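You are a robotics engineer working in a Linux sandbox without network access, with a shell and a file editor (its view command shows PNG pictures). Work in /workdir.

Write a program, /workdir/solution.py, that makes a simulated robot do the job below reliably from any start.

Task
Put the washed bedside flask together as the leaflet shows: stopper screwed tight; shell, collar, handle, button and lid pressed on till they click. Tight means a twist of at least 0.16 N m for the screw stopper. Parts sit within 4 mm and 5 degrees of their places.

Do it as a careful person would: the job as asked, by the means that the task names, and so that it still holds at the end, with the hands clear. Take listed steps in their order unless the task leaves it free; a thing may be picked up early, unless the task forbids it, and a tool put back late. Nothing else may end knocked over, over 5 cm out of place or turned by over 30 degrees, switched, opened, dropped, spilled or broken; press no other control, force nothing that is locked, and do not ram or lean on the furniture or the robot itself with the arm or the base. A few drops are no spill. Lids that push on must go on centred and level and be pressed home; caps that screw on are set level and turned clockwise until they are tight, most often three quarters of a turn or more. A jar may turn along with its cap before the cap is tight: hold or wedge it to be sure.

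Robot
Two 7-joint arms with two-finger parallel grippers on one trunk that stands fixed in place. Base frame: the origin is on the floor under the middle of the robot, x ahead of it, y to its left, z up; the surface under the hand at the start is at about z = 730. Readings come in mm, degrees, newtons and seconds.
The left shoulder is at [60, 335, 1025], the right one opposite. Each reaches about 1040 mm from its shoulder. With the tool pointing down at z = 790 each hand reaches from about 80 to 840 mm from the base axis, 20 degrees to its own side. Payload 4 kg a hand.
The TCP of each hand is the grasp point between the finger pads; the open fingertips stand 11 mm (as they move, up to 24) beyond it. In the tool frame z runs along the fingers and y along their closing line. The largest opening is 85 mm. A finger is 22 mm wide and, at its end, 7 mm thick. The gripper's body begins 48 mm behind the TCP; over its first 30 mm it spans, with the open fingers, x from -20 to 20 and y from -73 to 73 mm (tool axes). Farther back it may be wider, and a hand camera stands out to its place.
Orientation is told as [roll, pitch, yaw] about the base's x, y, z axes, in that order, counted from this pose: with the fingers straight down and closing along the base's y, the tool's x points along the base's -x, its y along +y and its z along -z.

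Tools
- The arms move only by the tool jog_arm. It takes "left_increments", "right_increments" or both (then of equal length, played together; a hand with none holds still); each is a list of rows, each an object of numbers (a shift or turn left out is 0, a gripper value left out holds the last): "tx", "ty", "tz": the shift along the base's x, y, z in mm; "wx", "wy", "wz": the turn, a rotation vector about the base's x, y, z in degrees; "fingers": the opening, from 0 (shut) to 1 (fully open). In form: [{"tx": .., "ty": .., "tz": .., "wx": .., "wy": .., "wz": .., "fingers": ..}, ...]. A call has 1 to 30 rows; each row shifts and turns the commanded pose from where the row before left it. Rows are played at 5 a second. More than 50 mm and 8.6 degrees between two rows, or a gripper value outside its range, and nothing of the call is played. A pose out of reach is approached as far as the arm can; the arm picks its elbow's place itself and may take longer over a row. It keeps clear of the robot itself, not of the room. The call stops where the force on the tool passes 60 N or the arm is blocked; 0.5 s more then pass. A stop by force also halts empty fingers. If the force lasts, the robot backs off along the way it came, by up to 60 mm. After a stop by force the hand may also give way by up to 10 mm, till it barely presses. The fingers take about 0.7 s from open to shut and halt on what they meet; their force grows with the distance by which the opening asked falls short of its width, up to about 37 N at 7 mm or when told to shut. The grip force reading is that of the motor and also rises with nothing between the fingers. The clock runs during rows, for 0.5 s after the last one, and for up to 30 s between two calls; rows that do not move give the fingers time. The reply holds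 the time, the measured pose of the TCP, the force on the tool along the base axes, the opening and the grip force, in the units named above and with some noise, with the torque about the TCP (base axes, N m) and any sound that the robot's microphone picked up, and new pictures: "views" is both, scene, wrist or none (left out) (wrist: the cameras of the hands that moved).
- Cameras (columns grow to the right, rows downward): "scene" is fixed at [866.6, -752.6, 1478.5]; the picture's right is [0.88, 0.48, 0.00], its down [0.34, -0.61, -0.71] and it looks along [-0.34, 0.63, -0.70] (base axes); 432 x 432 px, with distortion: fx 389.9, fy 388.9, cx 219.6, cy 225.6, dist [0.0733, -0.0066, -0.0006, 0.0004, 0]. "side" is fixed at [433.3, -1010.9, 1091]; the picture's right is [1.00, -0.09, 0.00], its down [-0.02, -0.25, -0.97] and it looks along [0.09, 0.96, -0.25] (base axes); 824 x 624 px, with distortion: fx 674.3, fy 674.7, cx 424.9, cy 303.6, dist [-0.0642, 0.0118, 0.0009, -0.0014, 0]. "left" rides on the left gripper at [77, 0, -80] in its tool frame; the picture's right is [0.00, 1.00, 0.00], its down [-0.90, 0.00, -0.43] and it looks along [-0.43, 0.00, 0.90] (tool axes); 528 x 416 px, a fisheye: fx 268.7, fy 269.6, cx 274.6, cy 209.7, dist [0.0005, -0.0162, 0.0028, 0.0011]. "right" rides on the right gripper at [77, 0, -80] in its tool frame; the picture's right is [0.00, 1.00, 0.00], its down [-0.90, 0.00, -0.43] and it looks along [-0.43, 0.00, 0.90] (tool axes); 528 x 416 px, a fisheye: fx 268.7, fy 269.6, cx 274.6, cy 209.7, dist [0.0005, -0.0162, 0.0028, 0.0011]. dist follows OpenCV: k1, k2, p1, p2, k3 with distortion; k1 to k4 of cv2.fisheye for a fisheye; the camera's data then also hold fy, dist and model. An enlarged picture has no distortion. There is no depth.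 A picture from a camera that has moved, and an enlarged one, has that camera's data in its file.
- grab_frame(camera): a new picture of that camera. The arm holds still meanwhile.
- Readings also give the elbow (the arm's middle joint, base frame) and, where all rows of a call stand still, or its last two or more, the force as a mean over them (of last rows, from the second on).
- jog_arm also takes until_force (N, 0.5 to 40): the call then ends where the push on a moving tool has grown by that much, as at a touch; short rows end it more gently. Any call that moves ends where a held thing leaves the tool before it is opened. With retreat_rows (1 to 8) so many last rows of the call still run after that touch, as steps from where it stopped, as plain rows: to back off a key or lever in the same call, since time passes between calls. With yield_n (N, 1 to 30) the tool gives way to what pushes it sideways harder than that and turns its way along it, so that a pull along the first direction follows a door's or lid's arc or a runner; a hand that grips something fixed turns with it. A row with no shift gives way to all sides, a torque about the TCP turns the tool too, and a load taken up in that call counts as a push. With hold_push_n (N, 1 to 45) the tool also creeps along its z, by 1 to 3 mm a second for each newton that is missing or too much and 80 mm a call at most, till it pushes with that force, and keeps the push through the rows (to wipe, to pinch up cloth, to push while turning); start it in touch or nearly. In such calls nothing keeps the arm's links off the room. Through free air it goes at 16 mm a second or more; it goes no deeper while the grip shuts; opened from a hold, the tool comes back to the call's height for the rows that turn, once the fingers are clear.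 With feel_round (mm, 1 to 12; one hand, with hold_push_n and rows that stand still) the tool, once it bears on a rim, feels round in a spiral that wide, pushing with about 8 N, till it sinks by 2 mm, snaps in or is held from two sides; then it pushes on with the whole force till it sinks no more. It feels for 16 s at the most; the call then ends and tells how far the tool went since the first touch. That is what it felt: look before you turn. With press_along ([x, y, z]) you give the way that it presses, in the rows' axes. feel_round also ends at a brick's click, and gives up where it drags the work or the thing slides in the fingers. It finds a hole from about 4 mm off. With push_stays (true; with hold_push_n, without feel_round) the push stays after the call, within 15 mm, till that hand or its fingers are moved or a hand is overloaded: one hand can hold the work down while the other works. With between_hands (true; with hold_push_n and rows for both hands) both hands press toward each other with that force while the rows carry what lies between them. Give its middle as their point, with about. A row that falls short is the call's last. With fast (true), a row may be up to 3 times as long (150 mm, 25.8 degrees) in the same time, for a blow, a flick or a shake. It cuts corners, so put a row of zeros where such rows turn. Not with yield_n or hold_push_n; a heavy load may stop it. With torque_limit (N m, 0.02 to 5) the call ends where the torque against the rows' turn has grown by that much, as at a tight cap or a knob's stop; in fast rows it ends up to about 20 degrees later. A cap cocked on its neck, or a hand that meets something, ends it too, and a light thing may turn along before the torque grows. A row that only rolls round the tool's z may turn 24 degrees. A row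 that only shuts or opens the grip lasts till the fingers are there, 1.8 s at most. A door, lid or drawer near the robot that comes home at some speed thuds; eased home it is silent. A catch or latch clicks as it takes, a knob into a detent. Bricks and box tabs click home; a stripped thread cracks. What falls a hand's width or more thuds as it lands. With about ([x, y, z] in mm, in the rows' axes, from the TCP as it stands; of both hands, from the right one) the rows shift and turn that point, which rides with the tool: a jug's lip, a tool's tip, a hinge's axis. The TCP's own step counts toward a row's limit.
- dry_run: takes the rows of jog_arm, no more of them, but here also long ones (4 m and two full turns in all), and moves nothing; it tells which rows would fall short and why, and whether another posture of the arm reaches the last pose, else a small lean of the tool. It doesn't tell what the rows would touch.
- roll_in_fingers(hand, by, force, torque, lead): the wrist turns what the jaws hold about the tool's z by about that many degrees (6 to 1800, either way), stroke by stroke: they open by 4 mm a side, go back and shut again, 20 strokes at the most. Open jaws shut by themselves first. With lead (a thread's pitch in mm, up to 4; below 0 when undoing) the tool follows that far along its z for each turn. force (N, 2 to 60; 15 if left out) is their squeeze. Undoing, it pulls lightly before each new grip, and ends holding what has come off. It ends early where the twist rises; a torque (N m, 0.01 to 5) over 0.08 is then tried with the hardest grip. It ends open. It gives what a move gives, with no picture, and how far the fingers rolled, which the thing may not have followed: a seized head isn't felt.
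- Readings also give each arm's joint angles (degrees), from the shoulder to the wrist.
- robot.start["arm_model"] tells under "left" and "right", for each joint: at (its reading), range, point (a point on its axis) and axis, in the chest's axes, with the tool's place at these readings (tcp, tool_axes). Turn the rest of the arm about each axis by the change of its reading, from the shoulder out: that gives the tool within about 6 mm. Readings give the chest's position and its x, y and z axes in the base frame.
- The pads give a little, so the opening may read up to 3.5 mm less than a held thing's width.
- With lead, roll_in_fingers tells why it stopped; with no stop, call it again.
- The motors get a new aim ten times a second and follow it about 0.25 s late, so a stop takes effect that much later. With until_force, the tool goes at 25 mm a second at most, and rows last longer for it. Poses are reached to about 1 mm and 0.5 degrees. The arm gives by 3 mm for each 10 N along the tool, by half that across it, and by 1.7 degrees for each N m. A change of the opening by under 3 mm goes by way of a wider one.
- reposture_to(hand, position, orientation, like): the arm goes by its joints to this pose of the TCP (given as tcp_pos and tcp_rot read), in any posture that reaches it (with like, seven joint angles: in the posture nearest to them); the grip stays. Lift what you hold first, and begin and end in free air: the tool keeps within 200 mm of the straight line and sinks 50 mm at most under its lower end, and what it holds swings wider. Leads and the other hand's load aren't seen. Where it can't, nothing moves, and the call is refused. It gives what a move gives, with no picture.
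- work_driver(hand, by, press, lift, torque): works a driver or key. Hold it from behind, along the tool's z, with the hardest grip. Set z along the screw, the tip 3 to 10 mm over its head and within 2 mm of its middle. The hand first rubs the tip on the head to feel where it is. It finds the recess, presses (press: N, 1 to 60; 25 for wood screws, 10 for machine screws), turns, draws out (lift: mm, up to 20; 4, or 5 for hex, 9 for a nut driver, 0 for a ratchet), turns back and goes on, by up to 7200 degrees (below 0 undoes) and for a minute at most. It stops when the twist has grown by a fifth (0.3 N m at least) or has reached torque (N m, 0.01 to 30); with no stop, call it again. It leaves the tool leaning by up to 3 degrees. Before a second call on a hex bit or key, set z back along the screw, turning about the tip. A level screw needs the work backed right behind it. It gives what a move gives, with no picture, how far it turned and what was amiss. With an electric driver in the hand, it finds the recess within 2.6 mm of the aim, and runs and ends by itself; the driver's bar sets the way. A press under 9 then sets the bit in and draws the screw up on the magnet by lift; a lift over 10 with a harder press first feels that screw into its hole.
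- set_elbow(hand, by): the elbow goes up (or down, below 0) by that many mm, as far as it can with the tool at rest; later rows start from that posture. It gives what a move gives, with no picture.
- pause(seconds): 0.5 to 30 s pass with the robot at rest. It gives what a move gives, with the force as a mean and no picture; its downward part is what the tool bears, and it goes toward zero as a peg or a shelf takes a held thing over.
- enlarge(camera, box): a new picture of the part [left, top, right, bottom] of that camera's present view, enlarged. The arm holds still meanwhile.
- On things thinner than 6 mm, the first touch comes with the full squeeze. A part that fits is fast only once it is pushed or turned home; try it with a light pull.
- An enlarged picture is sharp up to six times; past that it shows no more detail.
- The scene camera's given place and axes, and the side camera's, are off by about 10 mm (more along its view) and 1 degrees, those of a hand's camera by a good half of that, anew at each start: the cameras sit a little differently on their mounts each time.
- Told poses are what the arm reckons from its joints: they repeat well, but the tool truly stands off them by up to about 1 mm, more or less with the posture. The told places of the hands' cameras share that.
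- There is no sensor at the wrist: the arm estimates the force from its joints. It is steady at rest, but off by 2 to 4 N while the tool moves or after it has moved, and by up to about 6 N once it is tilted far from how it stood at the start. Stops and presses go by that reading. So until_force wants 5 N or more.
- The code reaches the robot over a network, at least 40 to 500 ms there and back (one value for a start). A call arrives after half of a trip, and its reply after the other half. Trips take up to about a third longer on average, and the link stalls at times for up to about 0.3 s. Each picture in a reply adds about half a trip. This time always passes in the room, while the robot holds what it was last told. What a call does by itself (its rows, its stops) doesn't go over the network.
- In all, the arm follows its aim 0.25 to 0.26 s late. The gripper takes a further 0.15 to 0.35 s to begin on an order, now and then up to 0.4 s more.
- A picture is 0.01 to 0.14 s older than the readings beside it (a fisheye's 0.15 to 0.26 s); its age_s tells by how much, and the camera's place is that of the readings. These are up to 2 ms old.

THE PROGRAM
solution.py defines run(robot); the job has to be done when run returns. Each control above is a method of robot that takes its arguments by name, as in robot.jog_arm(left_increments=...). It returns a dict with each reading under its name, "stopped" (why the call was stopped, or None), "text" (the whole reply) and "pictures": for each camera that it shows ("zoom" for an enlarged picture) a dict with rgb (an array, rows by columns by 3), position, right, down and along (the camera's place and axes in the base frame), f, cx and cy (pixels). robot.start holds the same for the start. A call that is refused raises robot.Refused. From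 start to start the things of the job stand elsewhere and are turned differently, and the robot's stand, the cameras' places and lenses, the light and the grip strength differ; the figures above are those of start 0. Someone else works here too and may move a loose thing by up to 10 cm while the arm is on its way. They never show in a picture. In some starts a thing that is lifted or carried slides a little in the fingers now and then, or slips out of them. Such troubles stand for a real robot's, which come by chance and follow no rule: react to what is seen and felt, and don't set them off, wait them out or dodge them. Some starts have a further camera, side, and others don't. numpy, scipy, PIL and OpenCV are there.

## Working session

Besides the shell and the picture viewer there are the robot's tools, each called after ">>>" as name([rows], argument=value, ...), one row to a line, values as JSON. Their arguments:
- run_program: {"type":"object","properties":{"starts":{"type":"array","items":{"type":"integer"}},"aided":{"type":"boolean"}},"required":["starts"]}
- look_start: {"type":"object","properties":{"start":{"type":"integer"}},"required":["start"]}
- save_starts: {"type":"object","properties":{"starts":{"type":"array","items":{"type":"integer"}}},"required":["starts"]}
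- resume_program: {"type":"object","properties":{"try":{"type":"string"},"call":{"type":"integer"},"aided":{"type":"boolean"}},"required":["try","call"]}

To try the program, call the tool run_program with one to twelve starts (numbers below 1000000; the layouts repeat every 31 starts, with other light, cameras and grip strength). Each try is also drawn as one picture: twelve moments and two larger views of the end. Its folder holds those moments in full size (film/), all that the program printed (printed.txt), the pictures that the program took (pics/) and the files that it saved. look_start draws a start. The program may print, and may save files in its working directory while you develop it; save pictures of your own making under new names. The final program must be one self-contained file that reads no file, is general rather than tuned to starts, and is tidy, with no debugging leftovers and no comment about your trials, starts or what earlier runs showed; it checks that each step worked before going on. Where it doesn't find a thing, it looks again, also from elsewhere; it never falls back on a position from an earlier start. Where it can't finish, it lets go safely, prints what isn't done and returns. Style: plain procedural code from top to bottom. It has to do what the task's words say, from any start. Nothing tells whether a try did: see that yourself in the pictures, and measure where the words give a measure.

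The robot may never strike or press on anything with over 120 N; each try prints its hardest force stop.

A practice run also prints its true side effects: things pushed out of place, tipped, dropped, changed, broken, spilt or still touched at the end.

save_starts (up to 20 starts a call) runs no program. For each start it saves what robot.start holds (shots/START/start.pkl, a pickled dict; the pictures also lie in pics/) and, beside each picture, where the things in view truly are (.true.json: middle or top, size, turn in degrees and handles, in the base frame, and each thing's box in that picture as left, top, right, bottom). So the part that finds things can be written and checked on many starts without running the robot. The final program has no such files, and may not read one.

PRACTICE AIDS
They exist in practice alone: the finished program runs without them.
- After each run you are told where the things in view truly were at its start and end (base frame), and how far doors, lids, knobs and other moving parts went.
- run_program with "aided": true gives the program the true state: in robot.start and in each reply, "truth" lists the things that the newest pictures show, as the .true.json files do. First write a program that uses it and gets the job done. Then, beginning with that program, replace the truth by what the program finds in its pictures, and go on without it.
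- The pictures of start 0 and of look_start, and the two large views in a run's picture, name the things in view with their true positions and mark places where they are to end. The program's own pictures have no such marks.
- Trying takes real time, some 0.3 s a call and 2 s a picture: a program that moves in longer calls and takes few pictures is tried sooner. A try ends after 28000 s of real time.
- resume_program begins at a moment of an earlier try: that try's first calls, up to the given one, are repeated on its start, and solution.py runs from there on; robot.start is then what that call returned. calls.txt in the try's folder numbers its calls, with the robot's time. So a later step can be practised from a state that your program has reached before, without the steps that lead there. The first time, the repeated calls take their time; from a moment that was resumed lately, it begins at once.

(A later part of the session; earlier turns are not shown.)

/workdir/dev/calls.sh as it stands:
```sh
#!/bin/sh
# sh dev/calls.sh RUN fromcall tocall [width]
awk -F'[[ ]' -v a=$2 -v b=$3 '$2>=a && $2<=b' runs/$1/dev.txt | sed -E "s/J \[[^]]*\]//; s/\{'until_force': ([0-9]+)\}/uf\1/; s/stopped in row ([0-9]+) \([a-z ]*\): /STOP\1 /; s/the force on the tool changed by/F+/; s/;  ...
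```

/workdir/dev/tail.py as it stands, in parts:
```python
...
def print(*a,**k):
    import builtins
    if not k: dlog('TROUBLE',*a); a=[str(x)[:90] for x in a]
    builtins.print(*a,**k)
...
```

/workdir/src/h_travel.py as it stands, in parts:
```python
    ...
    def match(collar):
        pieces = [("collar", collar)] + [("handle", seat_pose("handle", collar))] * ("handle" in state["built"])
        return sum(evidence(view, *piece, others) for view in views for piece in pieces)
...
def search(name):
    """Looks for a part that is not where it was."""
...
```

>>> run_program(starts=[62,66,70,73,76,78,82,84,86,92])

```text
start 62: the program ran to its end; ended at 688 s after 347 calls; force stops 0; side effects: none; picture: runs/034_start62/film.png
truly, at the start (base frame, mm): flask foot middle [603.0, 11.0, 741.0], turned -55.0 degrees; rubber cushion middle [767.0, -94.0, 742.0], turned -24.0 degrees; glass liner middle [582.0, 141.0, 811.0], turned -177.0 degrees; cork spacer middle [412.0, -63.0, 740.0], turned 27.0 degrees; neck seal middle [345.0, 14.0, 737.0], turned -108.0 degrees; tea strainer middle [684.0, -331.0, 764.0], turned 74.0 degrees; steel shell middle [451.0, 81.0, 805.0], turned -143.0 degrees; spout collar middle [629.0, -159.0, 762.0], turned -119.0 degrees; flask handle middle [771.0, -329.0, 788.0], turned 112.0 degrees; screw stopper middle [371.0, -139.0, 747.0], turned 52.0 degrees; pour button middle [797.0, -410.0, 741.0], turned -94.0 degrees; steel lid middle [842.0, -189.0, 753.0], turned -145.0 degrees; leaflet middle [883.0, 106.0, 863.0], turned -53.0 degrees; room light switch rocker middle [838.0, 343.0, 1243.0], turned to 7.0 degrees (shut -7.0, open 7.0)
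truly, at the end (base frame, mm): flask foot middle [530.0, -43.0, 741.0], turned -56.0 degrees; rubber cushion middle [530.0, -43.0, 754.0], turned -39.0 degrees; glass liner middle [530.0, -43.0, 847.0], turned 168.0 degrees; cork spacer middle [530.0, -43.0, 897.0], turned 42.0 degrees; neck seal middle [530.0, -44.0, 925.0], turned -94.0 degrees; tea strainer middle [530.0, -43.0, 922.0], turned 104.0 degrees; steel shell middle [530.0, -44.0, 817.0], turned -154.0 degrees; spout collar middle [529.0, -47.0, 914.0], turned -105.0 degrees; flask handle middle [513.0, -105.0, 865.0], turned -105.0 degrees; screw stopper middle [530.0, -44.0, 955.0], turned -114.0 degrees; pour button middle [530.0, -44.0, 973.0], turned -50.0 degrees; steel lid middle [530.0, -44.0, 970.0], turned -130.0 degrees; door lever middle [609.0, 625.0, 1021.0], turned to -0.0 degrees (shut 0.0, open 40.0); door middle [404.0, 829.0, 999.0], turned to 0.0 degrees (shut 0.0, open 100.0); room light switch rocker middle [838.0, 343.0, 1243.0], turned to 7.0 degrees (shut -7.0, open 7.0)
truly, parts that move: room light switch rocker turns from -7 (shut) to 7 (open) degrees: 7 at the start, 7 to 7 on the way, 7 at the end; door lever turns from 0 (shut) to 40 (open) degrees: -0 at the start, -0 to -0 on the way, -0 at the end; door turns from 0 (shut) to 100 (open) degrees: 0 at the start, 0 to 0 on the way, 0 at the end
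shell: it has slid in the fingers
The flask is put together.

start 66: the program ran to its end; ended at 810 s after 334 calls; force stops 0; side effects: none; picture: runs/034_start66/film.png
truly, at the start (base frame, mm): flask foot middle [598.0, -235.0, 741.0], turned -169.0 degrees; rubber cushion middle [710.0, -48.0, 742.0], turned -168.0 degrees; glass liner middle [467.0, 138.0, 811.0], turned -76.0 degrees; cork spacer middle [588.0, 81.0, 740.0], turned -74.0 degrees; neck seal middle [335.0, 69.0, 737.0], turned 18.0 degrees; tea strainer middle [725.0, -243.0, 764.0], turned 114.0 degrees; steel shell middle [524.0, 233.0, 805.0], turned 69.0 degrees; spout collar middle [870.0, -124.0, 762.0], turned 133.0 degrees; flask handle middle [669.0, 10.0, 788.0], turned -4.0 degrees; screw stopper middle [389.0, 23.0, 747.0], turned -45.0 degrees; pour button middle [620.0, -44.0, 741.0], turned -83.0 degrees; steel lid middle [547.0, -114.0, 753.0], turned 144.0 degrees; leaflet middle [797.0, 199.0, 863.0], turned -48.0 degrees; room light switch rocker middle [838.0, 414.0, 1243.0], turned to 7.0 degrees (shut -7.0, open 7.0)
truly, at the end (base frame, mm): flask foot middle [504.0, 2.0, 741.0], turned -140.0 degrees; rubber cushion middle [503.0, 2.0, 754.0], turned -154.0 degrees; glass liner middle [504.0, 2.0, 847.0], turned -95.0 degrees; cork spacer middle [503.0, 2.0, 897.0], turned -90.0 degrees; neck seal middle [504.0, 2.0, 925.0], turned 1.0 degrees; tea strainer middle [503.0, 2.0, 922.0], turned 143.0 degrees; steel shell middle [504.0, 2.0, 817.0], turned 38.0 degrees; spout collar middle [504.0, 6.0, 914.0], turned 89.0 degrees; flask handle middle [505.0, 65.0, 865.0], turned 88.0 degrees; screw stopper middle [504.0, 2.0, 955.0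], turned 119.0 degrees; pour button middle [504.0, 2.0, 973.0], turned -84.0 degrees; steel lid middle [504.0, 2.0, 970.0], turned 143.0 degrees; door lever middle [609.0, 695.0, 1021.0], turned to -0.0 degrees (shut 0.0, open 40.0); room light switch rocker middle [838.0, 414.0, 1243.0], turned to 7.0 degrees (shut -7.0, open 7.0)
truly, parts that move: room light switch rocker turns from -7 (shut) to 7 (open) degrees: 7 at the start, 7 to 7 on the way, 7 at the end; door lever turns from 0 (shut) to 40 (open) degrees: -0 at the start, -0 to -0 on the way, -0 at the end
collar: it is turned differently
The flask is put together.

start 70: the program ran to its end; ended at 687 s after 352 calls; force stops 0; side effects: none; picture: runs/034_start70/film.png
truly, at the start (base frame, mm): flask foot middle [709.0, -146.0, 741.0], turned 95.0 degrees; rubber cushion middle [323.0, 2.0, 742.0], turned -21.0 degrees; glass liner middle [405.0, 118.0, 811.0], turned 55.0 degrees; cork spacer middle [484.0, -155.0, 740.0], turned 126.0 degrees; neck seal middle [509.0, 76.0, 737.0], turned -28.0 degrees; tea strainer middle [799.0, -432.0, 764.0], turned 21.0 degrees; steel shell middle [539.0, -26.0, 805.0], turned 148.0 degrees; spout collar middle [858.0, -319.0, 762.0], turned 159.0 degrees; flask handle middle [629.0, -313.0, 788.0], turned 56.0 degrees; screw stopper middle [606.0, -179.0, 747.0], turned -42.0 degrees; pour button middle [683.0, -243.0, 741.0], turned 72.0 degrees; steel lid middle [729.0, -355.0, 753.0], turned 115.0 degrees; leaflet middle [822.0, 167.0, 863.0], turned -41.0 degrees
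truly, at the end (base frame, mm): flask foot middle [405.0, -65.0, 741.0], turned 109.0 degrees; rubber cushion middle [405.0, -65.0, 754.0], turned -38.0 degrees; glass liner middle [406.0, -65.0, 847.0], turned 38.0 degrees; cork spacer middle [405.0, -65.0, 897.0], turned 139.0 degrees; neck seal middle [405.0, -65.0, 925.0], turned -30.0 degrees; tea strainer middle [405.0, -65.0, 922.0], turned 50.0 degrees; steel shell middle [405.0, -65.0, 817.0], turned 146.0 degrees; spout collar middle [403.0, -61.0, 914.0], turned 118.0 degrees; flask handle middle [375.0, -9.0, 865.0], turned 118.0 degrees; screw stopper middle [405.0, -65.0, 955.0], turned 152.0 degrees; pour button middle [405.0, -65.0, 973.0], turned 102.0 degrees; steel lid middle [405.0, -65.0, 970.0], turned 160.0 degrees; door lever middle [609.0, 625.0, 1021.0], turned to -0.0 degrees (shut 0.0, open 40.0); door middle [404.0, 829.0, 999.0], turned to 0.0 degrees (shut 0.0, open 100.0); room light switch rocker middle [838.0, 343.0, 1243.0], turned to 7.0 degrees (shut -7.0, open 7.0)
truly, parts that move: room light switch rocker turns from -7 (shut) to 7 (open) degrees: 7 at the start, 7 to 7 on the way, 7 at the end; door lever turns from 0 (shut) to 40 (open) degrees: -0 at the start, -0 to -0 on the way, -0 at the end; door turns from 0 (shut) to 100 (open) degrees: 0 at the start, 0 to 0 on the way, 0 at the end
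collar: it is turned differently
The flask is put together.

start 73: the program ran to its end; ended at 829 s after 333 calls; force stops 0; side effects: none; picture: runs/034_start73/film.png
truly, at the start (base frame, mm): flask foot middle [335.0, 75.0, 741.0], turned 77.0 degrees; rubber cushion middle [245.0, -127.0, 742.0], turned 52.0 degrees; glass liner middle [511.0, 172.0, 811.0], turned 107.0 degrees; cork spacer middle [608.0, 324.0, 740.0], turned 154.0 degrees; neck seal middle [255.0, 292.0, 737.0], turned -75.0 degrees; tea strainer middle [273.0, 177.0, 764.0], turned -65.0 degrees; steel shell middle [419.0, 270.0, 805.0], turned 79.0 degrees; spout collar middle [507.0, 45.0, 762.0], turned 29.0 degrees; flask handle middle [385.0, -47.0, 788.0], turned -65.0 degrees; screw stopper middle [524.0, -288.0, 747.0], turned -179.0 degrees; pour button middle [306.0, -6.0, 741.0], turned 150.0 degrees; steel lid middle [343.0, -202.0, 753.0], turned -73.0 degrees; leaflet middle [736.0, 7.0, 863.0], turned -100.0 degrees; shampoo bottle middle [440.0, -405.0, 794.0], turned -85.0 degrees; shower gel bottle middle [310.0, -400.0, 794.0], turned -87.0 degrees; drip dish middle [535.0, -465.0, 739.0], turned -88.0 degrees
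truly, at the end (base frame, mm): flask foot middle [508.0, -88.0, 741.0], turned 46.0 degrees; rubber cushion middle [508.0, -88.0, 754.0], turned 81.0 degrees; glass liner middle [508.0, -88.0, 847.0], turned 121.0 degrees; cork spacer middle [508.0, -88.0, 897.0], turned 108.0 degrees; neck seal middle [508.0, -88.0, 925.0], turned -120.0 degrees; tea strainer middle [508.0, -88.0, 922.0], turned -111.0 degrees; steel shell middle [508.0, -88.0, 817.0], turned 48.0 degrees; spout collar middle [508.0, -92.0, 914.0], turned -82.0 degrees; flask handle middle [517.0, -151.0, 865.0], turned -82.0 degrees; screw stopper middle [508.0, -88.0, 955.0], turned 30.0 degrees; pour button middle [508.0, -88.0, 973.0], turned 120.0 degrees; steel lid middle [507.0, -88.0, 971.0], turned -58.0 degrees; shampoo bottle middle [440.0, -405.0, 794.0], turned -85.0 degrees; conditioner bottle middle [315.0, -490.0, 794.0], turned -96.0 degrees; shower gel bottle middle [310.0, -400.0, 794.0], turned -87.0 degrees; drip dish middle [535.0, -465.0, 739.0], turned -88.0 degrees
truly, parts that move: room light switch rocker turns from -7 (shut) to 7 (open) degrees: 7 at the start, 7 to 7 on the way, 7 at the end
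collar: the fingers did not get it
The flask is put together.

start 76: the program ran to its end; ended at 570 s after 272 calls; force stops 0; side effects: none; picture: runs/034_start76/film.png
truly, at the start (base frame, mm): flask foot middle [505.0, -50.0, 741.0], turned -90.0 degrees; rubber cushion middle [429.0, -44.0, 742.0], turned 89.0 degrees; glass liner middle [641.0, 95.0, 811.0], turned -10.0 degrees; cork spacer middle [531.0, 141.0, 740.0], turned 174.0 degrees; neck seal middle [423.0, 133.0, 737.0], turned -170.0 degrees; tea strainer middle [558.0, 60.0, 764.0], turned 128.0 degrees; steel shell middle [602.0, -187.0, 805.0], turned -42.0 degrees; spout collar middle [629.0, -43.0, 762.0], turned -93.0 degrees; flask handle middle [354.0, -40.0, 788.0], turned 162.0 degrees; screw stopper middle [342.0, 53.0, 747.0], turned 12.0 degrees; pour button middle [442.0, -213.0, 741.0], turned -7.0 degrees; steel lid middle [406.0, -304.0, 753.0], turned 16.0 degrees; shampoo bottle middle [540.0, -505.0, 794.0], turned -85.0 degrees; shower gel bottle middle [410.0, -500.0, 794.0], turned -87.0 degrees; leaflet middle [845.0, 18.0, 863.0], turned -97.0 degrees; conditioner bottle middle [415.0, -590.0, 794.0], turned -96.0 degrees
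truly, at the end (base frame, mm): flask foot middle [504.0, -51.0, 741.0], turned -91.0 degrees; rubber cushion middle [504.0, -50.0, 754.0], turned 88.0 degrees; glass liner middle [504.0, -51.0, 847.0], turned -27.0 degrees; cork spacer middle [504.0, -51.0, 897.0], turned 157.0 degrees; neck seal middle [504.0, -51.0, 925.0], turned 174.0 degrees; tea strainer middle [504.0, -51.0, 922.0], turned 127.0 degrees; steel shell middle [504.0, -51.0, 817.0], turned -28.0 degrees; spout collar middle [502.0, -54.0, 914.0], turned -121.0 degrees; flask handle middle [471.0, -105.0, 865.0], turned -122.0 degrees; screw stopper middle [504.0, -51.0, 955.0], turned 177.0 degrees; pour button middle [504.0, -51.0, 973.0], turned 8.0 degrees; steel lid middle [504.0, -50.0, 971.0], turned 46.0 degrees; shower gel bottle middle [410.0, -500.0, 794.0], turned -87.0 degrees; shampoo bottle middle [540.0, -505.0, 794.0], turned -85.0 degrees; conditioner bottle middle [415.0, -590.0, 794.0], turned -96.0 degrees; drip dish middle [635.0, -565.0, 739.0], turned -88.0 degrees
The flask is put together.

start 78: the program ran to its end; ended at 701 s after 340 calls; force stops 0; side effects: none; picture: runs/034_start78/film.png
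truly, at the start (base frame, mm): flask foot middle [625.0, 9.0, 741.0], turned -156.0 degrees; rubber cushion middle [388.0, -48.0, 742.0], turned -84.0 degrees; glass liner middle [563.0, 178.0, 811.0], turned 149.0 degrees; cork spacer middle [680.0, 97.0, 740.0], turned -46.0 degrees; neck seal middle [385.0, 125.0, 737.0], turned -36.0 degrees; tea strainer middle [445.0, -98.0, 764.0], turned 167.0 degrees; steel shell middle [487.0, 53.0, 805.0], turned 99.0 degrees; spout collar middle [850.0, -192.0, 762.0], turned -107.0 degrees; flask handle middle [595.0, -251.0, 788.0], turned -99.0 degrees; screw stopper middle [537.0, -133.0, 747.0], turned 127.0 degrees; pour button middle [520.0, -50.0, 741.0], turned -90.0 degrees; steel lid middle [649.0, -150.0, 753.0], turned 84.0 degrees; leaflet middle [847.0, 187.0, 863.0], turned -34.0 degrees; room light switch rocker middle [838.0, 414.0, 1243.0], turned to 7.0 degrees (shut -7.0, open 7.0)
truly, at the end (base frame, mm): flask foot middle [599.0, -53.0, 741.0], turned -158.0 degrees; rubber cushion middle [599.0, -53.0, 754.0], turned -101.0 degrees; glass liner middle [600.0, -53.0, 847.0], turned 88.0 degrees; cork spacer middle [600.0, -53.0, 897.0], turned -63.0 degrees; neck seal middle [600.0, -53.0, 925.0], turned -67.0 degrees; tea strainer middle [600.0, -53.0, 922.0], turned 166.0 degrees; steel shell middle [599.0, -53.0, 817.0], turned 83.0 degrees; spout collar middle [599.0, -57.0, 914.0], turned -91.0 degrees; flask handle middle [598.0, -116.0, 865.0], turned -91.0 degrees; screw stopper middle [599.0, -53.0, 955.0], turned -38.0 degrees; pour button middle [599.0, -53.0, 973.0], turned -90.0 degrees; steel lid middle [599.0, -53.0, 971.0], turned 69.0 degrees; door lever middle [609.0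, 695.0, 1021.0], turned to -0.0 degrees (shut 0.0, open 40.0); room light switch rocker middle [838.0, 414.0, 1243.0], turned to 7.0 degrees (shut -7.0, open 7.0)
truly, parts that move: room light switch rocker turns from -7 (shut) to 7 (open) degrees: 7 at the start, 7 to 7 on the way, 7 at the end; door lever turns from 0 (shut) to 40 (open) degrees: -0 at the start, -0 to -0 on the way, -0 at the end
POP
stopper: it is not where it was
The flask is put together.

start 82: the program ran to its end; ended at 1196 s after 477 calls; force stops 0; side effects: none; picture: runs/034_start82/film.png
truly, at the start (base frame, mm): flask foot middle [497.0, 271.0, 741.0], turned 49.0 degrees; rubber cushion middle [652.0, -119.0, 742.0], turned -94.0 degrees; glass liner middle [590.0, 199.0, 811.0], turned -92.0 degrees; cork spacer middle [731.0, 161.0, 740.0], turned -61.0 degrees; neck seal middle [457.0, -12.0, 737.0], turned -176.0 degrees; tea strainer middle [704.0, -59.0, 764.0], turned -40.0 degrees; steel shell middle [448.0, 134.0, 805.0], turned -145.0 degrees; spout collar middle [586.0, 36.0, 762.0], turned -38.0 degrees; flask handle middle [786.0, -104.0, 788.0], turned -180.0 degrees; screw stopper middle [551.0, -71.0, 747.0], turned -155.0 degrees; pour button middle [828.0, 33.0, 741.0], turned 160.0 degrees; steel lid middle [851.0, -218.0, 753.0], turned 142.0 degrees; room light switch rocker middle [874.0, 520.0, 1243.0], turned to 7.0 degrees (shut -7.0, open 7.0); door lever middle [644.0, 801.0, 1021.0], turned to -0.0 degrees (shut 0.0, open 40.0)
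truly, at the end (base frame, mm): flask foot middle [542.0, 226.0, 741.0], turned 47.0 degrees; rubber cushion middle [542.0, 226.0, 754.0], turned -171.0 degrees; glass liner middle [543.0, 225.0, 847.0], turned -94.0 degrees; cork spacer middle [543.0, 225.0, 897.0], turned -49.0 degrees; neck seal middle [543.0, 225.0, 925.0], turned -149.0 degrees; tea strainer middle [543.0, 226.0, 922.0], turned -30.0 degrees; steel shell middle [542.0, 226.0, 817.0], turned -134.0 degrees; spout collar middle [540.0, 229.0, 914.0], turned 127.0 degrees; flask handle middle [504.0, 276.0, 865.0], turned 127.0 degrees; screw stopper middle [542.0, 226.0, 955.0], turned 55.0 degrees; pour button middle [542.0, 226.0, 973.0], turned 161.0 degrees; steel lid middle [543.0, 226.0, 971.0], turned -173.0 degrees; door lever middle [644.0, 801.0, 1021.0], turned to -0.0 degrees (shut 0.0, open 40.0)
truly, parts that move: room light switch rocker turns from -7 (shut) to 7 (open) degrees: 7 at the start, 7 to 7 on the way, 7 at the end; door lever turns from 0 (shut) to 40 (open) degrees: -0 at the start, -0 to -0 on the way, -0 at the end
handle: it has slid in the fingers
POP
handle: the flask is not where it stood
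POP
handle: the fingers did not get it
handle: stopped in row 8 (right hand): the held thing left the tool; the commanded pose is
The flask is put together.

start 84: the program ran to its end; ended at 778 s after 390 calls; force stops 0; side effects: none; picture: runs/034_start84/film.png
truly, at the start (base frame, mm): flask foot middle [615.0, 97.0, 741.0], turned 128.0 degrees; rubber cushion middle [612.0, -98.0, 742.0], turned 51.0 degrees; glass liner middle [716.0, -153.0, 811.0], turned -62.0 degrees; cork spacer middle [467.0, -9.0, 740.0], turned -29.0 degrees; neck seal middle [674.0, -21.0, 737.0], turned 85.0 degrees; tea strainer middle [633.0, -206.0, 764.0], turned 13.0 degrees; steel shell middle [492.0, 125.0, 805.0], turned -138.0 degrees; spout collar middle [897.0, -136.0, 762.0], turned 46.0 degrees; flask handle middle [746.0, -231.0, 788.0], turned -129.0 degrees; screw stopper middle [515.0, -159.0, 747.0], turned -47.0 degrees; pour button middle [557.0, -232.0, 741.0], turned 118.0 degrees; steel lid middle [655.0, -344.0, 753.0], turned -121.0 degrees
truly, at the end (base frame, mm): flask foot middle [616.0, 99.0, 741.0], turned 128.0 degrees; rubber cushion middle [617.0, 98.0, 754.0], turned 66.0 degrees; glass liner middle [617.0, 100.0, 847.0], turned -18.0 degrees; cork spacer middle [616.0, 99.0, 897.0], turned -12.0 degrees; neck seal middle [616.0, 99.0, 925.0], turned 84.0 degrees; tea strainer middle [616.0, 99.0, 922.0], turned 88.0 degrees; steel shell middle [616.0, 99.0, 817.0], turned -138.0 degrees; spout collar middle [613.0, 101.0, 914.0], turned 150.0 degrees; flask handle middle [562.0, 131.0, 865.0], turned 150.0 degrees; screw stopper middle [616.0, 99.0, 955.0], turned 147.0 degrees; pour button middle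 [616.0, 99.0, 973.0], turned 148.0 degrees; steel lid middle [617.0, 99.0, 971.0], turned -46.0 degrees; door lever middle [609.0, 625.0, 1021.0], turned to -0.0 degrees (shut 0.0, open 40.0); door middle [404.0, 829.0, 999.0], turned to 0.0 degrees (shut 0.0, open 100.0); room light switch rocker middle [838.0, 343.0, 1243.0], turned to 7.0 degrees (shut -7.0, open 7.0)
truly, parts that move: room light switch rocker turns from -7 (shut) to 7 (open) degrees: 7 at the start, 7 to 7 on the way, 7 at the end; door lever turns from 0 (shut) to 40 (open) degrees: -0 at the start, -0 to -0 on the way, -0 at the end; door turns from 0 (shut) to 100 (open) degrees: 0 at the start, 0 to 0 on the way, 0 at the end
spacer: it is not where it was
The flask is put together.

start 86: the program ran to its end; ended at 679 s after 322 calls; force stops 0; side effects: none; picture: runs/034_start86/film.png
truly, at the start (base frame, mm): flask foot middle [296.0, 62.0, 741.0], turned 166.0 degrees; rubber cushion middle [343.0, -217.0, 742.0], turned 125.0 degrees; glass liner middle [416.0, 94.0, 811.0], turned -37.0 degrees; cork spacer middle [468.0, 226.0, 740.0], turned -94.0 degrees; neck seal middle [388.0, 296.0, 737.0], turned -108.0 degrees; tea strainer middle [393.0, -323.0, 764.0], turned 139.0 degrees; steel shell middle [525.0, 82.0, 805.0], turned 174.0 degrees; spout collar middle [496.0, -77.0, 762.0], turned -66.0 degrees; flask handle middle [310.0, -92.0, 788.0], turned 69.0 degrees; screw stopper middle [436.0, -190.0, 747.0], turned -160.0 degrees; pour button middle [362.0, -43.0, 741.0], turned -129.0 degrees; steel lid middle [527.0, -203.0, 753.0], turned -123.0 degrees; leaflet middle [744.0, 65.0, 863.0], turned -91.0 degrees; shampoo bottle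 middle [490.0, -455.0, 794.0], turned -85.0 degrees; shower gel bottle middle [360.0, -450.0, 794.0], turned -87.0 degrees
truly, at the end (base frame, mm): flask foot middle [398.0, -111.0, 741.0], turned 179.0 degrees; rubber cushion middle [398.0, -111.0, 754.0], turned 124.0 degrees; glass liner middle [398.0, -110.0, 847.0], turned -54.0 degrees; cork spacer middle [398.0, -111.0, 897.0], turned -140.0 degrees; neck seal middle [398.0, -110.0, 925.0], turned -170.0 degrees; tea strainer middle [399.0, -110.0, 922.0], turned 168.0 degrees; steel shell middle [398.0, -111.0, 817.0], turned 143.0 degrees; spout collar middle [395.0, -113.0, 914.0], turned -151.0 degrees; flask handle middle [343.0, -142.0, 865.0], turned -151.0 degrees; screw stopper middle [398.0, -111.0, 955.0], turned 33.0 degrees; pour button middle [398.0, -111.0, 973.0], turned -114.0 degrees; steel lid middle [398.0, -110.0, 971.0], turned -108.0 degrees; shampoo bottle middle [490.0, -455.0, 794.0], turned -85.0 degrees; shower gel bottle middle [360.0, -450.0, 794.0], turned -87.0 degrees; conditioner bottle middle [365.0, -540.0, 794.0], turned -96.0 degrees; drip dish middle [585.0, -515.0, 739.0], turned -88.0 degrees
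truly, parts that move: room light switch rocker turns from -7 (shut) to 7 (open) degrees: 7 at the start, 7 to 7 on the way, 7 at the end
stopper: it has slid in the fingers
The flask is put together.

start 92: the program ran to its end; ended at 607 s after 298 calls; force stops 0; side effects: none; picture: runs/034_start92/film.png
truly, at the start (base frame, mm): flask foot middle [615.0, -27.0, 741.0], turned 65.0 degrees; rubber cushion middle [492.0, 57.0, 742.0], turned 177.0 degrees; glass liner middle [639.0, 141.0, 811.0], turned 175.0 degrees; cork spacer middle [507.0, 170.0, 740.0], turned 72.0 degrees; neck seal middle [554.0, 267.0, 737.0], turned -85.0 degrees; tea strainer middle [728.0, 75.0, 764.0], turned 111.0 degrees; steel shell middle [528.0, 415.0, 805.0], turned 145.0 degrees; spout collar middle [858.0, -30.0, 762.0], turned -53.0 degrees; flask handle middle [426.0, 80.0, 788.0], turned 30.0 degrees; screw stopper middle [693.0, -266.0, 747.0], turned 136.0 degrees; pour button middle [580.0, -162.0, 741.0], turned 134.0 degrees; steel lid middle [695.0, -122.0, 753.0], turned 144.0 degrees; shower gel bottle middle [820.0, -311.0, 794.0], turned -42.0 degrees; leaflet middle [828.0, 289.0, 863.0], turned -38.0 degrees; room light switch rocker middle [803.0, 520.0, 1243.0], turned to 7.0 degrees (shut -7.0, open 7.0)
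truly, at the end (base frame, mm): flask foot middle [512.0, -44.0, 741.0], turned 63.0 degrees; rubber cushion middle [512.0, -44.0, 754.0], turned 160.0 degrees; glass liner middle [513.0, -45.0, 847.0], turned 158.0 degrees; cork spacer middle [513.0, -45.0, 897.0], turned 55.0 degrees; neck seal middle [513.0, -45.0, 925.0], turned -117.0 degrees; tea strainer middle [513.0, -45.0, 922.0], turned 95.0 degrees; steel shell middle [512.0, -44.0, 817.0], turned 99.0 degrees; spout collar middle [510.0, -48.0, 914.0], turned -123.0 degrees; flask handle middle [478.0, -98.0, 865.0], turned -123.0 degrees; screw stopper middle [512.0, -44.0, 955.0], turned -14.0 degrees; pour button middle [512.0, -44.0, 973.0], turned 149.0 degrees; steel lid middle [512.0, -44.0, 971.0], turned 159.0 degrees; door lever middle [573.0, 801.0, 1021.0], turned to -0.0 degrees (shut 0.0, open 40.0); room light switch rocker middle [803.0, 520.0, 1243.0], turned to 7.0 degrees (shut -7.0, open 7.0)
truly, parts that move: room light switch rocker turns from -7 (shut) to 7 (open) degrees: 7 at the start, 7 to 7 on the way, 7 at the end; door lever turns from 0 (shut) to 40 (open) degrees: -0 at the start, -0 to -0 on the way, -0 at the end
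The flask is put together.
```

```bash
cd /workdir; cp -r src src_034; for s in 78 82 73; do echo == $s; grep -n -e "pop\|snap\|TROUBLE\|thud\|crack" runs/034_start$s/dev.txt | sed -E 's/^[0-9]+:\[([0-9]+) [0-9]+s\].*(heard.*|TROUBLE.*)/\1 \2/' | cut -c1-50 | tr '\n' ';'; echo; done
```

```text
== 78
71 heard: snap;108 heard: pop;110 TROUBLE POP;120 heard: snap;171 heard: snap;192 heard: snap;215 TROUBLE stopper: it is not where it was;319 heard: snap;338 heard: snap;340 TROUBLE The flask is put together.;
== 82
59 heard: snap;144 heard: snap;163 heard: pop;201 TROUBLE handle: it has slid in the fingers;209 TROUBLE POP;212 TROUBLE handle: the flask is not where it stoo;219 TROUBLE POP;229 heard: snap;241 TROUBLE handle: the fingers did not get it;278 TROUBLE handle: stopped in row 8 (right hand):;361 heard: snap;456 heard: snap;475 heard: snap;477 TROUBLE The flask is put together.;
== 73
72 heard: snap;134 TROUBLE collar: the fingers did not get it;186 heard: snap;207 heard: snap;295 heard: snap;325 heard: snap;333 TROUBLE The flask is put together.;
```

```bash
cd /workdir && sh dev/calls.sh 034_start78 93 110 150; echo; sh dev/calls.sh 034_start82 149 212 135 | grep -v "set [lr]" | head -84
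```

```text
[93 210s] SIGHT liner ok 0.80 [601.8 -51.9 766. ] moved [0.7 0.1 0. ] 
[93 210s] ===== spacer
[93 210s] PLAN spacer 1.2 left tilt 10.0 goal [601.1 -51.9 886.7] -15.0
[94 214s] jog l 13 [679.0,96.2,796.5] [-0.4,9.9,-165.0] F [-0.2,0.4,-0.9] Tz 0.1 op 67.5 0.1 
[95 214s] SIGHT spacer ok 0.87 [679.3 96.9 730. ] moved [-0.9 0.7 0. ] 
[96 215s] jog l 3 [677.7,96.3,779.6] [0.0,10.0,-164.9] F [-0.2,0.4,-0.2] Tz 0.04 op 67.5 0.1 
[97 217s] jog l 4 uf10 [678.1,96.5,761.6] [0.0,9.9,-164.9] F [0.3,1.8,1.0] Tz -0.13 op 67.5 0.1 
[98 219s] jog l 3 [678.0,96.5,761.5] [0.0,9.9,-164.8] F [-0.9,2.1,0.2] Tz -0.07 op 51.5 13.6 
[100 225s] jog l 18 [552.9,-52.0,986.1] [-0.1,9.6,-179.9] F [-0.5,0.9,-1.0] Tz -0.06 op 51.5 14.1 
[101 225s] GRIP spacer firm 0.86 [0.73,0.76,0.73,0.76,0.76] d [ 0.2 -0.3 0. ] 0.0 
[102 225s] SIGHT liner ok 0.83 [602.5 -51.9 766. ] moved [1.4 0.1 0. ] 
[103 227s] jog l 3 [601.7,-51.7,985.4] [-0.1,9.5,-179.9] F [0.2,0.4,0.1] Tz -0.02 op 51.5 14.6 
[104 228s] jog l 3 [601.2,-52.4,966.3] [0.3,10.0,-179.8] F [-0.7,-0.1,-1.2] Tz 0.03 op 51.5 13.7 
[105 235s] jog l 30 uf6 [601.6,-52.0,923.0] [0.3,9.9,-179.9] F [-2.3,0.3,-0.9] Tz -0.04 op 51.5 14.0 
[106 236s] jog l 1 uf6 [601.1,-52.1,922.0] [0.3,10.0,-179.8] F [-1.7,2.2,0.8] Tz -0.06 op 51.5 14.8 
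[107 238s] jog l 5 uf6 [600.7,-51.8,919.6] [0.4,9.9,-179.8] F [-0.4,1.2,3.2] Tz -0.02 op 51.5 14.0 
[108 239s] jog l 3 [601.1,-51.7,917.6] [0.0,10.0,-179.9] F [-1.7,-0.7,-0.5] Tz -0.09 op 64.0 0.0 heard: pop
[109 241s] jog l 5 [601.0,-51.8,953.1] [0.0,10.0,-179.9] F [-0.1,0.2,-0.6] Tz -0.07 op 64.0 0.1 
[110 241s] SIGHT spacer ok 0.87 [601.7 -51.7 886.7] moved [-0.8 0.2 0. ] 
[110 241s] ===== refasten
[110 241s] TROUBLE POP
[110 241s] FASTEN spacer 0.0 ('right','left')

[149 354s] jog r 5 [502.7,194.3,878.8] [-0.7,-75.1,95.3] F [2.6,0.4,2.5] Tz 0.31 op 85.3 0.0 
[150 360s] jog r 24 [449.7,-450.1,1059.7] [-0.2,0.0,52.1] F [-1.0,1.4,-1.4] Tz -0.21 op 85.3 0.2 
[151 360s] SIGHT collar ok 0.73 [496.9 272.1 882. ] moved [0.4 0.8 0. ] 
[151 360s] ===== handle
[151 360s] PLAN handle 2.4 left tilt 40.0 goal [452.6 316.8 805.5] 135.0
[152 365s] jog l 18 [763.2,-103.7,897.4] [0.0,39.8,-179.9] F [-0.3,0.5,-1.1] Tz 0.03 op 33.2 0.0 
[153 365s] SIGHT handle ok 0.86 [ 785.7 -103.6 730. ] moved [-0.9 0.4 0. ] 
[154 367s] jog l 3 [763.0,-103.4,880.3] [0.0,39.8,-179.9] F [0.2,0.2,-0.4] Tz 0.1 op 33.2 0.1 
[155 370s] jog l 7 uf10 [763.0,-104.1,850.5] [0.0,39.8,-179.9] F [0.7,-0.4,1.0] Tz 0.15 op 33.2 0.1 
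[156 371s] jog l 3 [762.3,-104.0,850.3] [-0.2,40.1,180.0] F [1.0,0.4,-0.2] Tz -0.08 op 18.1 40.8 
[158 388s] jog l 30 [357.5,343.0,1038.8] [-0.3,40.1,164.8] F [2.1,0.4,1.7] Tz -0.01 op 18.1 41.0 
[159 390s] jog l 2 [357.2,342.5,1038.6] [-0.2,40.0,164.8] F [1.3,0.4,1.3] Tz -0.03 op 18.1 40.8 
[160 390s] GRIP handle firm 0.78 [0.74,0.74,0.72,0.72,0.7] d [ 0.2 -0.2 0.2] -0.0 
[161 390s] SIGHT collar ok 0.81 [497.1 272.1 882. ] moved [ 0.2 -0. 0. ] 
[162 393s] jog l 6 [436.1,333.1,1038.3] [-0.5,40.5,134.6] F [1.1,0.8,0.8] Tz -0.07 op 18.1 41.3 
[163 395s] jog l 7 [436.1,333.7,948.8] [-0.1,40.1,134.9] F [-0.2,-0.9,1.4] Tz 0.21 op 18.1 41.2 heard: pop
[164 399s] jog l 14 uf6 [436.4,334.0,928.6] [-0.1,40.2,134.8] F [-1.7,-2.5,1.0] Tz 0.41 op 18.1 41.0 
[165 400s] jog l 2 uf6 [436.2,333.9,927.6] [-0.1,40.2,134.8] F [-1.2,-2.0,0.5] Tz 0.2 op 18.1 41.0 
[166 401s] jog l 1 [436.4,333.9,926.0] [-0.1,40.2,134.9] F [-0.4,-1.6,0.6] Tz 0.22 op 18.1 41.0 
[167 402s] jog l 1 [436.1,333.3,924.9] [0.0,40.2,134.9] F [-0.6,-1.9,1.1] Tz 0.45 op 18.1 41.0 
[168 403s] jog l 1 [436.1,333.5,924.0] [0.0,40.2,134.9] F [-1.4,-1.7,0.5] Tz 0.28 op 18.1 40.7 
[169 404s] jog l 1 [436.1,333.3,922.8] [0.0,40.2,134.9] F [-0.5,-1.0,1.3] Tz 0.2 op 18.1 40.8 
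[170 405s] jog l 1 [436.2,333.5,921.6] [0.0,40.2,134.9] F [-0.9,-1.6,-0.2] Tz 0.14 op 18.1 40.9 
[171 406s] jog l 1 [436.0,333.4,920.6] [-0.1,40.2,134.8] F [-0.2,-0.8,0.9] Tz 0.27 op 18.1 40.4 
[172 407s] jog l 1 [436.1,333.5,919.7] [0.0,40.2,134.9] F [-0.7,-1.9,0.7] Tz 0.33 op 18.1 41.0 
[173 408s] jog l 1 [435.9,333.3,919.2] [0.0,40.2,134.9] F [-0.9,-0.9,1.1] Tz 0.24 op 18.1 40.8 
[174 409s] jog l 1 [436.4,333.8,918.3] [0.0,40.2,134.9] F [0.0,-0.2,-0.2] Tz 0.06 op 18.1 40.6 
[175 410s] jog l 1 [436.3,334.0,916.8] [0.0,40.2,134.8] F [0.5,-2.0,-0.1] Tz 0.16 op 18.1 40.3 
[176 411s] jog l 1 [436.5,333.7,915.9] [0.0,40.2,134.8] F [0.9,-1.4,0.0] Tz 0.09 op 18.1 40.6 
[177 412s] jog l 1 [436.3,333.6,915.0] [0.0,40.2,134.9] F [-0.1,-0.8,0.3] Tz 0.05 op 18.1 41.1 
[178 413s] jog l 1 [436.3,333.8,914.0] [0.0,40.2,134.9] F [-1.1,-0.1,-0.1] Tz 0.16 op 18.1 40.5 
[179 414s] jog l 1 [436.3,333.7,912.9] [0.0,40.2,134.9] F [-0.5,0.4,-0.3] Tz 0.13 op 18.1 40.6 
[180 415s] jog l 1 [436.4,333.8,911.8] [0.0,40.2,134.9] F [0.1,0.7,-0.3] Tz 0.18 op 18.1 40.8 
[181 416s] jog l 1 [436.2,333.7,910.9] [-0.1,40.2,134.8] F [1.0,1.6,0.9] Tz -0.14 op 18.1 41.1 
[182 417s] jog l 1 [436.2,333.7,909.7] [-0.1,40.2,134.8] F [0.2,1.8,1.1] Tz 0.03 op 18.1 40.9 
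[183 418s] jog l 1 [436.4,333.8,908.5] [-0.1,40.2,134.8] F [1.1,0.1,0.8] Tz 0.14 op 18.1 40.7 
[184 419s] jog l 1 [436.3,333.8,908.7] [-0.1,40.2,134.8] F [0.2,-0.4,-0.1] Tz 0.12 op 18.1 41.3 
[185 420s] jog l 1 [436.3,333.5,907.4] [0.0,40.2,134.9] F [0.0,-0.1,0.8] Tz 0.04 op 18.1 40.4 
[186 421s] jog l 1 [436.2,333.6,906.4] [0.0,40.2,134.9] F [-0.2,0.1,1.1] Tz 0.12 op 18.1 40.8 
[187 422s] jog l 1 [436.0,333.6,905.5] [0.0,40.2,134.9] F [-0.6,0.1,1.3] Tz 0.19 op 18.1 40.5 
[188 423s] jog l 1 [436.2,333.4,904.4] [0.0,40.2,134.9] F [0.4,0.4,0.8] Tz 0.15 op 18.1 40.4 
[189 424s] jog l 1 [436.2,333.7,903.2] [0.0,40.2,134.9] F [0.7,-1.1,0.4] Tz 0.13 op 18.1 40.8 
[190 426s] jog l 1 [436.3,333.4,902.2] [0.0,40.2,134.9] F [0.2,-1.1,-0.2] Tz 0.13 op 18.1 40.7 
[191 427s] jog l 1 [436.1,333.6,901.2] [0.0,40.2,134.9] F [-0.6,-1.1,0.0] Tz 0.24 op 18.1 41.2 
[192 428s] jog l 1 [436.2,333.5,900.1] [0.0,40.2,134.9] F [-1.2,-0.5,0.3] Tz 0.23 op 18.1 41.2 
[193 428s] jog l 1 [436.0,333.3,899.1] [0.0,40.2,134.9] F [0.0,-0.1,-0.1] Tz 0.18 op 18.1 40.6 
[194 430s] jog l 1 [436.3,333.3,898.0] [0.0,40.2,134.8] F [0.7,1.6,0.4] Tz -0.22 op 18.1 40.8 
[195 430s] jog l 1 [436.1,333.5,896.8] [-0.1,40.2,134.8] F [0.5,-0.1,0.7] Tz 0.02 op 18.1 40.7 
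[196 432s] jog l 1 [436.1,333.5,899.0] [-0.1,40.2,134.9] F [-0.9,0.6,0.6] Tz 0.04 op 18.1 40.3 
[197 435s] jog l 14 [436.0,333.8,1038.5] [-0.1,40.1,134.8] F [-0.3,-1.1,-1.1] Tz 0.0 op 18.1 41.0 
[198 437s] jog l 6 [357.1,342.3,1038.0] [0.1,39.9,165.1] F [2.3,-1.0,0.1] Tz 0.14 op 18.1 40.9 
[199 439s] jog l 5 [357.5,342.1,1038.7] [0.1,39.8,165.0] F [2.2,-1.2,-0.2] Tz 0.21 op 18.1 40.8 
[201 441s] GRIP handle SLID 0.78 [0.25,0.19,0.37,0.37] d [0. 0. 0.] -0.0 
[201 441s] TROUBLE handle: it has slid in the fingers
[202 454s] jog l 30 [761.7,-103.8,879.9] [0.0,40.0,-179.7] F [0.0,0.3,0.8] Tz 0.03 op 18.1 40.6 
[203 455s] jog l 1 [762.2,-103.8,880.6] [0.0,40.0,-179.7] F [-0.1,0.0,0.9] Tz 0.07 op 18.1 41.1 
[205 459s] GRIP handle SLID 0.78 [0.29,0.26,0.5,0.5] d [-12.2 -0.1 -12.1] -0.0 
[206 461s] jog l 4 [779.3,-103.1,864.3] [-0.1,39.9,-179.6] F [-1.1,0.8,-0.5] Tz 0.11 op 18.1 40.2 
[207 464s] jog l 14 uf6 [778.6,-104.8,844.1] [-0.1,40.0,-179.7] F [0.0,0.3,-0.6] Tz 0.12 op 18.1 40.5 
[208 466s] jog l 3 [779.5,-104.1,844.0] [-0.1,39.9,-179.7] F [0.4,-0.5,-1.0] Tz 0.03 op 30.9 0.0 
[209 468s] jog l 6 [778.9,-104.3,897.2] [-0.1,40.0,-179.7] F [-0.1,0.1,-0.2] Tz 0.21 op 30.9 0.1 
[209 468s] ===== refasten
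[209 468s] TROUBLE POP
[209 468s] FASTEN collar 1.5 ('left','right')
[210 473s] jog l 18 [496.8,272.2,997.2] [-0.4,0.2,172.0] F [-0.5,1.3,2.1] Tz -0.05 op 46.0 0.1 
[211 478s] jog r 24 [502.8,196.2,877.3] [0.2,-75.1,94.3] F [2.3,-0.6,1.3] Tz 0.28 op 85.3 0.1 
[212 478s] SIGHT collar MISS 0.09 [489.9 265.2 882. ] moved [-7.2 -6.9 0. ] 
[212 478s] TROUBLE handle: the flask is not where it stood
[212 478s] ===== search_flask
```

```bash
cd /workdir && sh dev/calls.sh 034_start73 126 150 150 | grep -v "set [lr]" | grep -v "jog . [0-9][0-9]" | head -24; cat > dev/q56.py <<'E'
# lag of the hand at release, by part
import re,glob,collections,sys,numpy as np
S=collections.defaultdict(list)
for f in sorted(glob.glob(f'/workdir/runs/{sys.argv[1]}_start*/dev.txt')):
    name=None; prev=None; flask=False
    for l in open(f):
        m=re.search(r'PLAN (\w+) .*goal \[\s*\S+\s+\S+\s+([\d.]+)',l)
        if m: name,flask=m[1],float(m[2])>735
        if '===== fasten' in l or 'TROUBLE' in l: name=None
        m=re.match(r'\[(\d+) \d+s\] +jog (l|r) (\d+) (\{.*?\})? \[(.*?)\] \[(.*?)\] F \[(.*?)\].* op (\S+) (\S+)',l)
        if m:
            cur=dict(z=eval(m[5])[2],F=eval(m[7]),g=float(m[9]),stop='stopped' in l)
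            if name and flask and prev and prev['g']>3 and cur['g']<1: S[name].append((prev['z']-cur['z'],prev['F'][2]-cur['F'][2],np.hypot(*np.subtract(prev['F'],cur['F'])[:2]),prev['stop']))
            prev=cur
for n,v in S.items():
    v=np.array(v); print(n,len(v),'lag',np.percentile(v[:,0],[0,25,50,75,90,100]).round(1),'Fz',np.percentile(v[:,1],[50,90,100]).round(1),'Fxy',np.percentile(v[:,2],[50,90,100]).round(1),'stops',int(v[:,3].sum()))
E
python dev/q56.py '03[134]'
```

```text
[126 316s] jog r 3 [508.8,-92.6,943.8] [0.2,30.2,-89.5] F [1.0,1.0,-1.2] Tz -0.09 op 56.8 0.1 
[127 318s] jog r 5 [508.7,-92.9,981.0] [0.2,30.2,-89.5] F [0.0,1.3,-0.7] Tz -0.22 op 56.8 0.1 
[128 318s] SIGHT seal ok 0.70 [509. -86.1 917.5] moved [0.6 0.3 0. ] 
[128 318s] ===== collar
[128 318s] PLAN collar 1.2 right tilt 0.0 goal [508.4 -86.5 882. ] -75.0
[130 327s] SIGHT collar ok 0.86 [503.4 43. 730. ] moved [-0.1 -1.2 0. ] 
[131 330s] jog r 3 [503.2,42.9,820.8] [-0.2,0.0,-106.2] F [0.1,1.8,0.1] Tz -0.13 op 73.9 0.1 
[132 332s] jog r 5 uf10 [503.0,43.3,808.7] [-0.4,0.0,-106.0] F [0.8,1.9,2.0] Tz -0.14 op 73.9 0.3 STOP5 F+ as much as was asked
[133 334s] jog r 3 uf10 [502.9,43.6,808.7] [-0.4,-0.2,-105.9] F [0.9,1.9,1.9] Tz -0.07 op 73.9 0.4 STOP3 F+ as much as was asked
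[134 335s] jog r 3 [502.9,43.2,837.8] [-0.2,-0.1,-105.9] F [1.3,1.9,0.0] Tz -0.19 op 73.9 0.1 
[134 335s] TROUBLE collar: the fingers did not get it
[134 335s] ===== search collar
[142 354s] INSPECT collar 0.15 [502.2 26.5 766.9] axis [ 0.9 -0.2 -0.3] [0.09,0.12,0.08,0.12,0.08,0.11,0.14,0.11,0.15,0.07] 
[143 378s] jog l 9 [480.9,57.3,1033.5] [5.0,0.8,-133.4] F [-1.3,1.6,-1.2] Tz -0.25 op 85.1 0.1 
[148 386s] FITS collar [(443,28,1.0,0.46),(444,30,-0.3,0.18),(658,-108,-0.3,0.16),(669,-89,-0.3,0.14)]
[149 419s] jog l 9 [432.4,35.8,911.4] [-4.9,0.9,61.3] F [-1.6,0.4,1.0] Tz -0.03 op 85.1 0.0 
cushion 32 lag [-161.8    0.8    0.9    1.     1.1    1.5] Fz [2.1 3.  5.2] Fxy [1.  1.6 2.7] stops 1
shell 29 lag [-1.3  0.   0.   0.7  0.9  1.3] Fz [0.8 3.7 4.7] Fxy [0.6 1.2 2.5] stops 0
liner 29 lag [0.  0.7 0.9 1.  1.2 1.8] Fz [0.1 2.  3.5] Fxy [0.6 1.2 2.7] stops 0
spacer 29 lag [0.  0.9 1.1 1.3 1.5 2. ] Fz [2.4 3.7 4.1] Fxy [0.9 2.2 2.8] stops 0
seal 29 lag [-0.1  0.8  0.9  1.1  1.4  1.7] Fz [2.3 3.7 4.1] Fxy [0.6 1.7 2.5] stops 0
collar 29 lag [-0.3  0.   0.1  0.8  1.   1.1] Fz [0.3 1.4 1.6] Fxy [0.6 1.9 3.4] stops 0
handle 30 lag [-48.    0.7   0.9   1.    1.1   1.2] Fz [2.8 3.6 4.9] Fxy [1.2 2.7 3.2] stops 1
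strainer 28 lag [0.  0.8 0.9 1.1 1.1 2.2] Fz [2.3 3.8 4.4] Fxy [0.8 2.1 3.1] stops 0
stopper 28 lag [0.2 0.8 0.9 1.  1.1 1.3] Fz [1.6 3.1 4.6] Fxy [0.9 1.6 2.4] stops 0
button 30 lag [-33.4   0.    0.    0.1   0.3   1.1] Fz [ 0.9  1.7 11. ] Fxy [0.7 1.8 2.5] stops 0
lid 28 lag [0.  0.  0.5 0.8 1.  1.2] Fz [0.6 2.3 3.2] Fxy [0.7 1.6 2.4] stops 0
```

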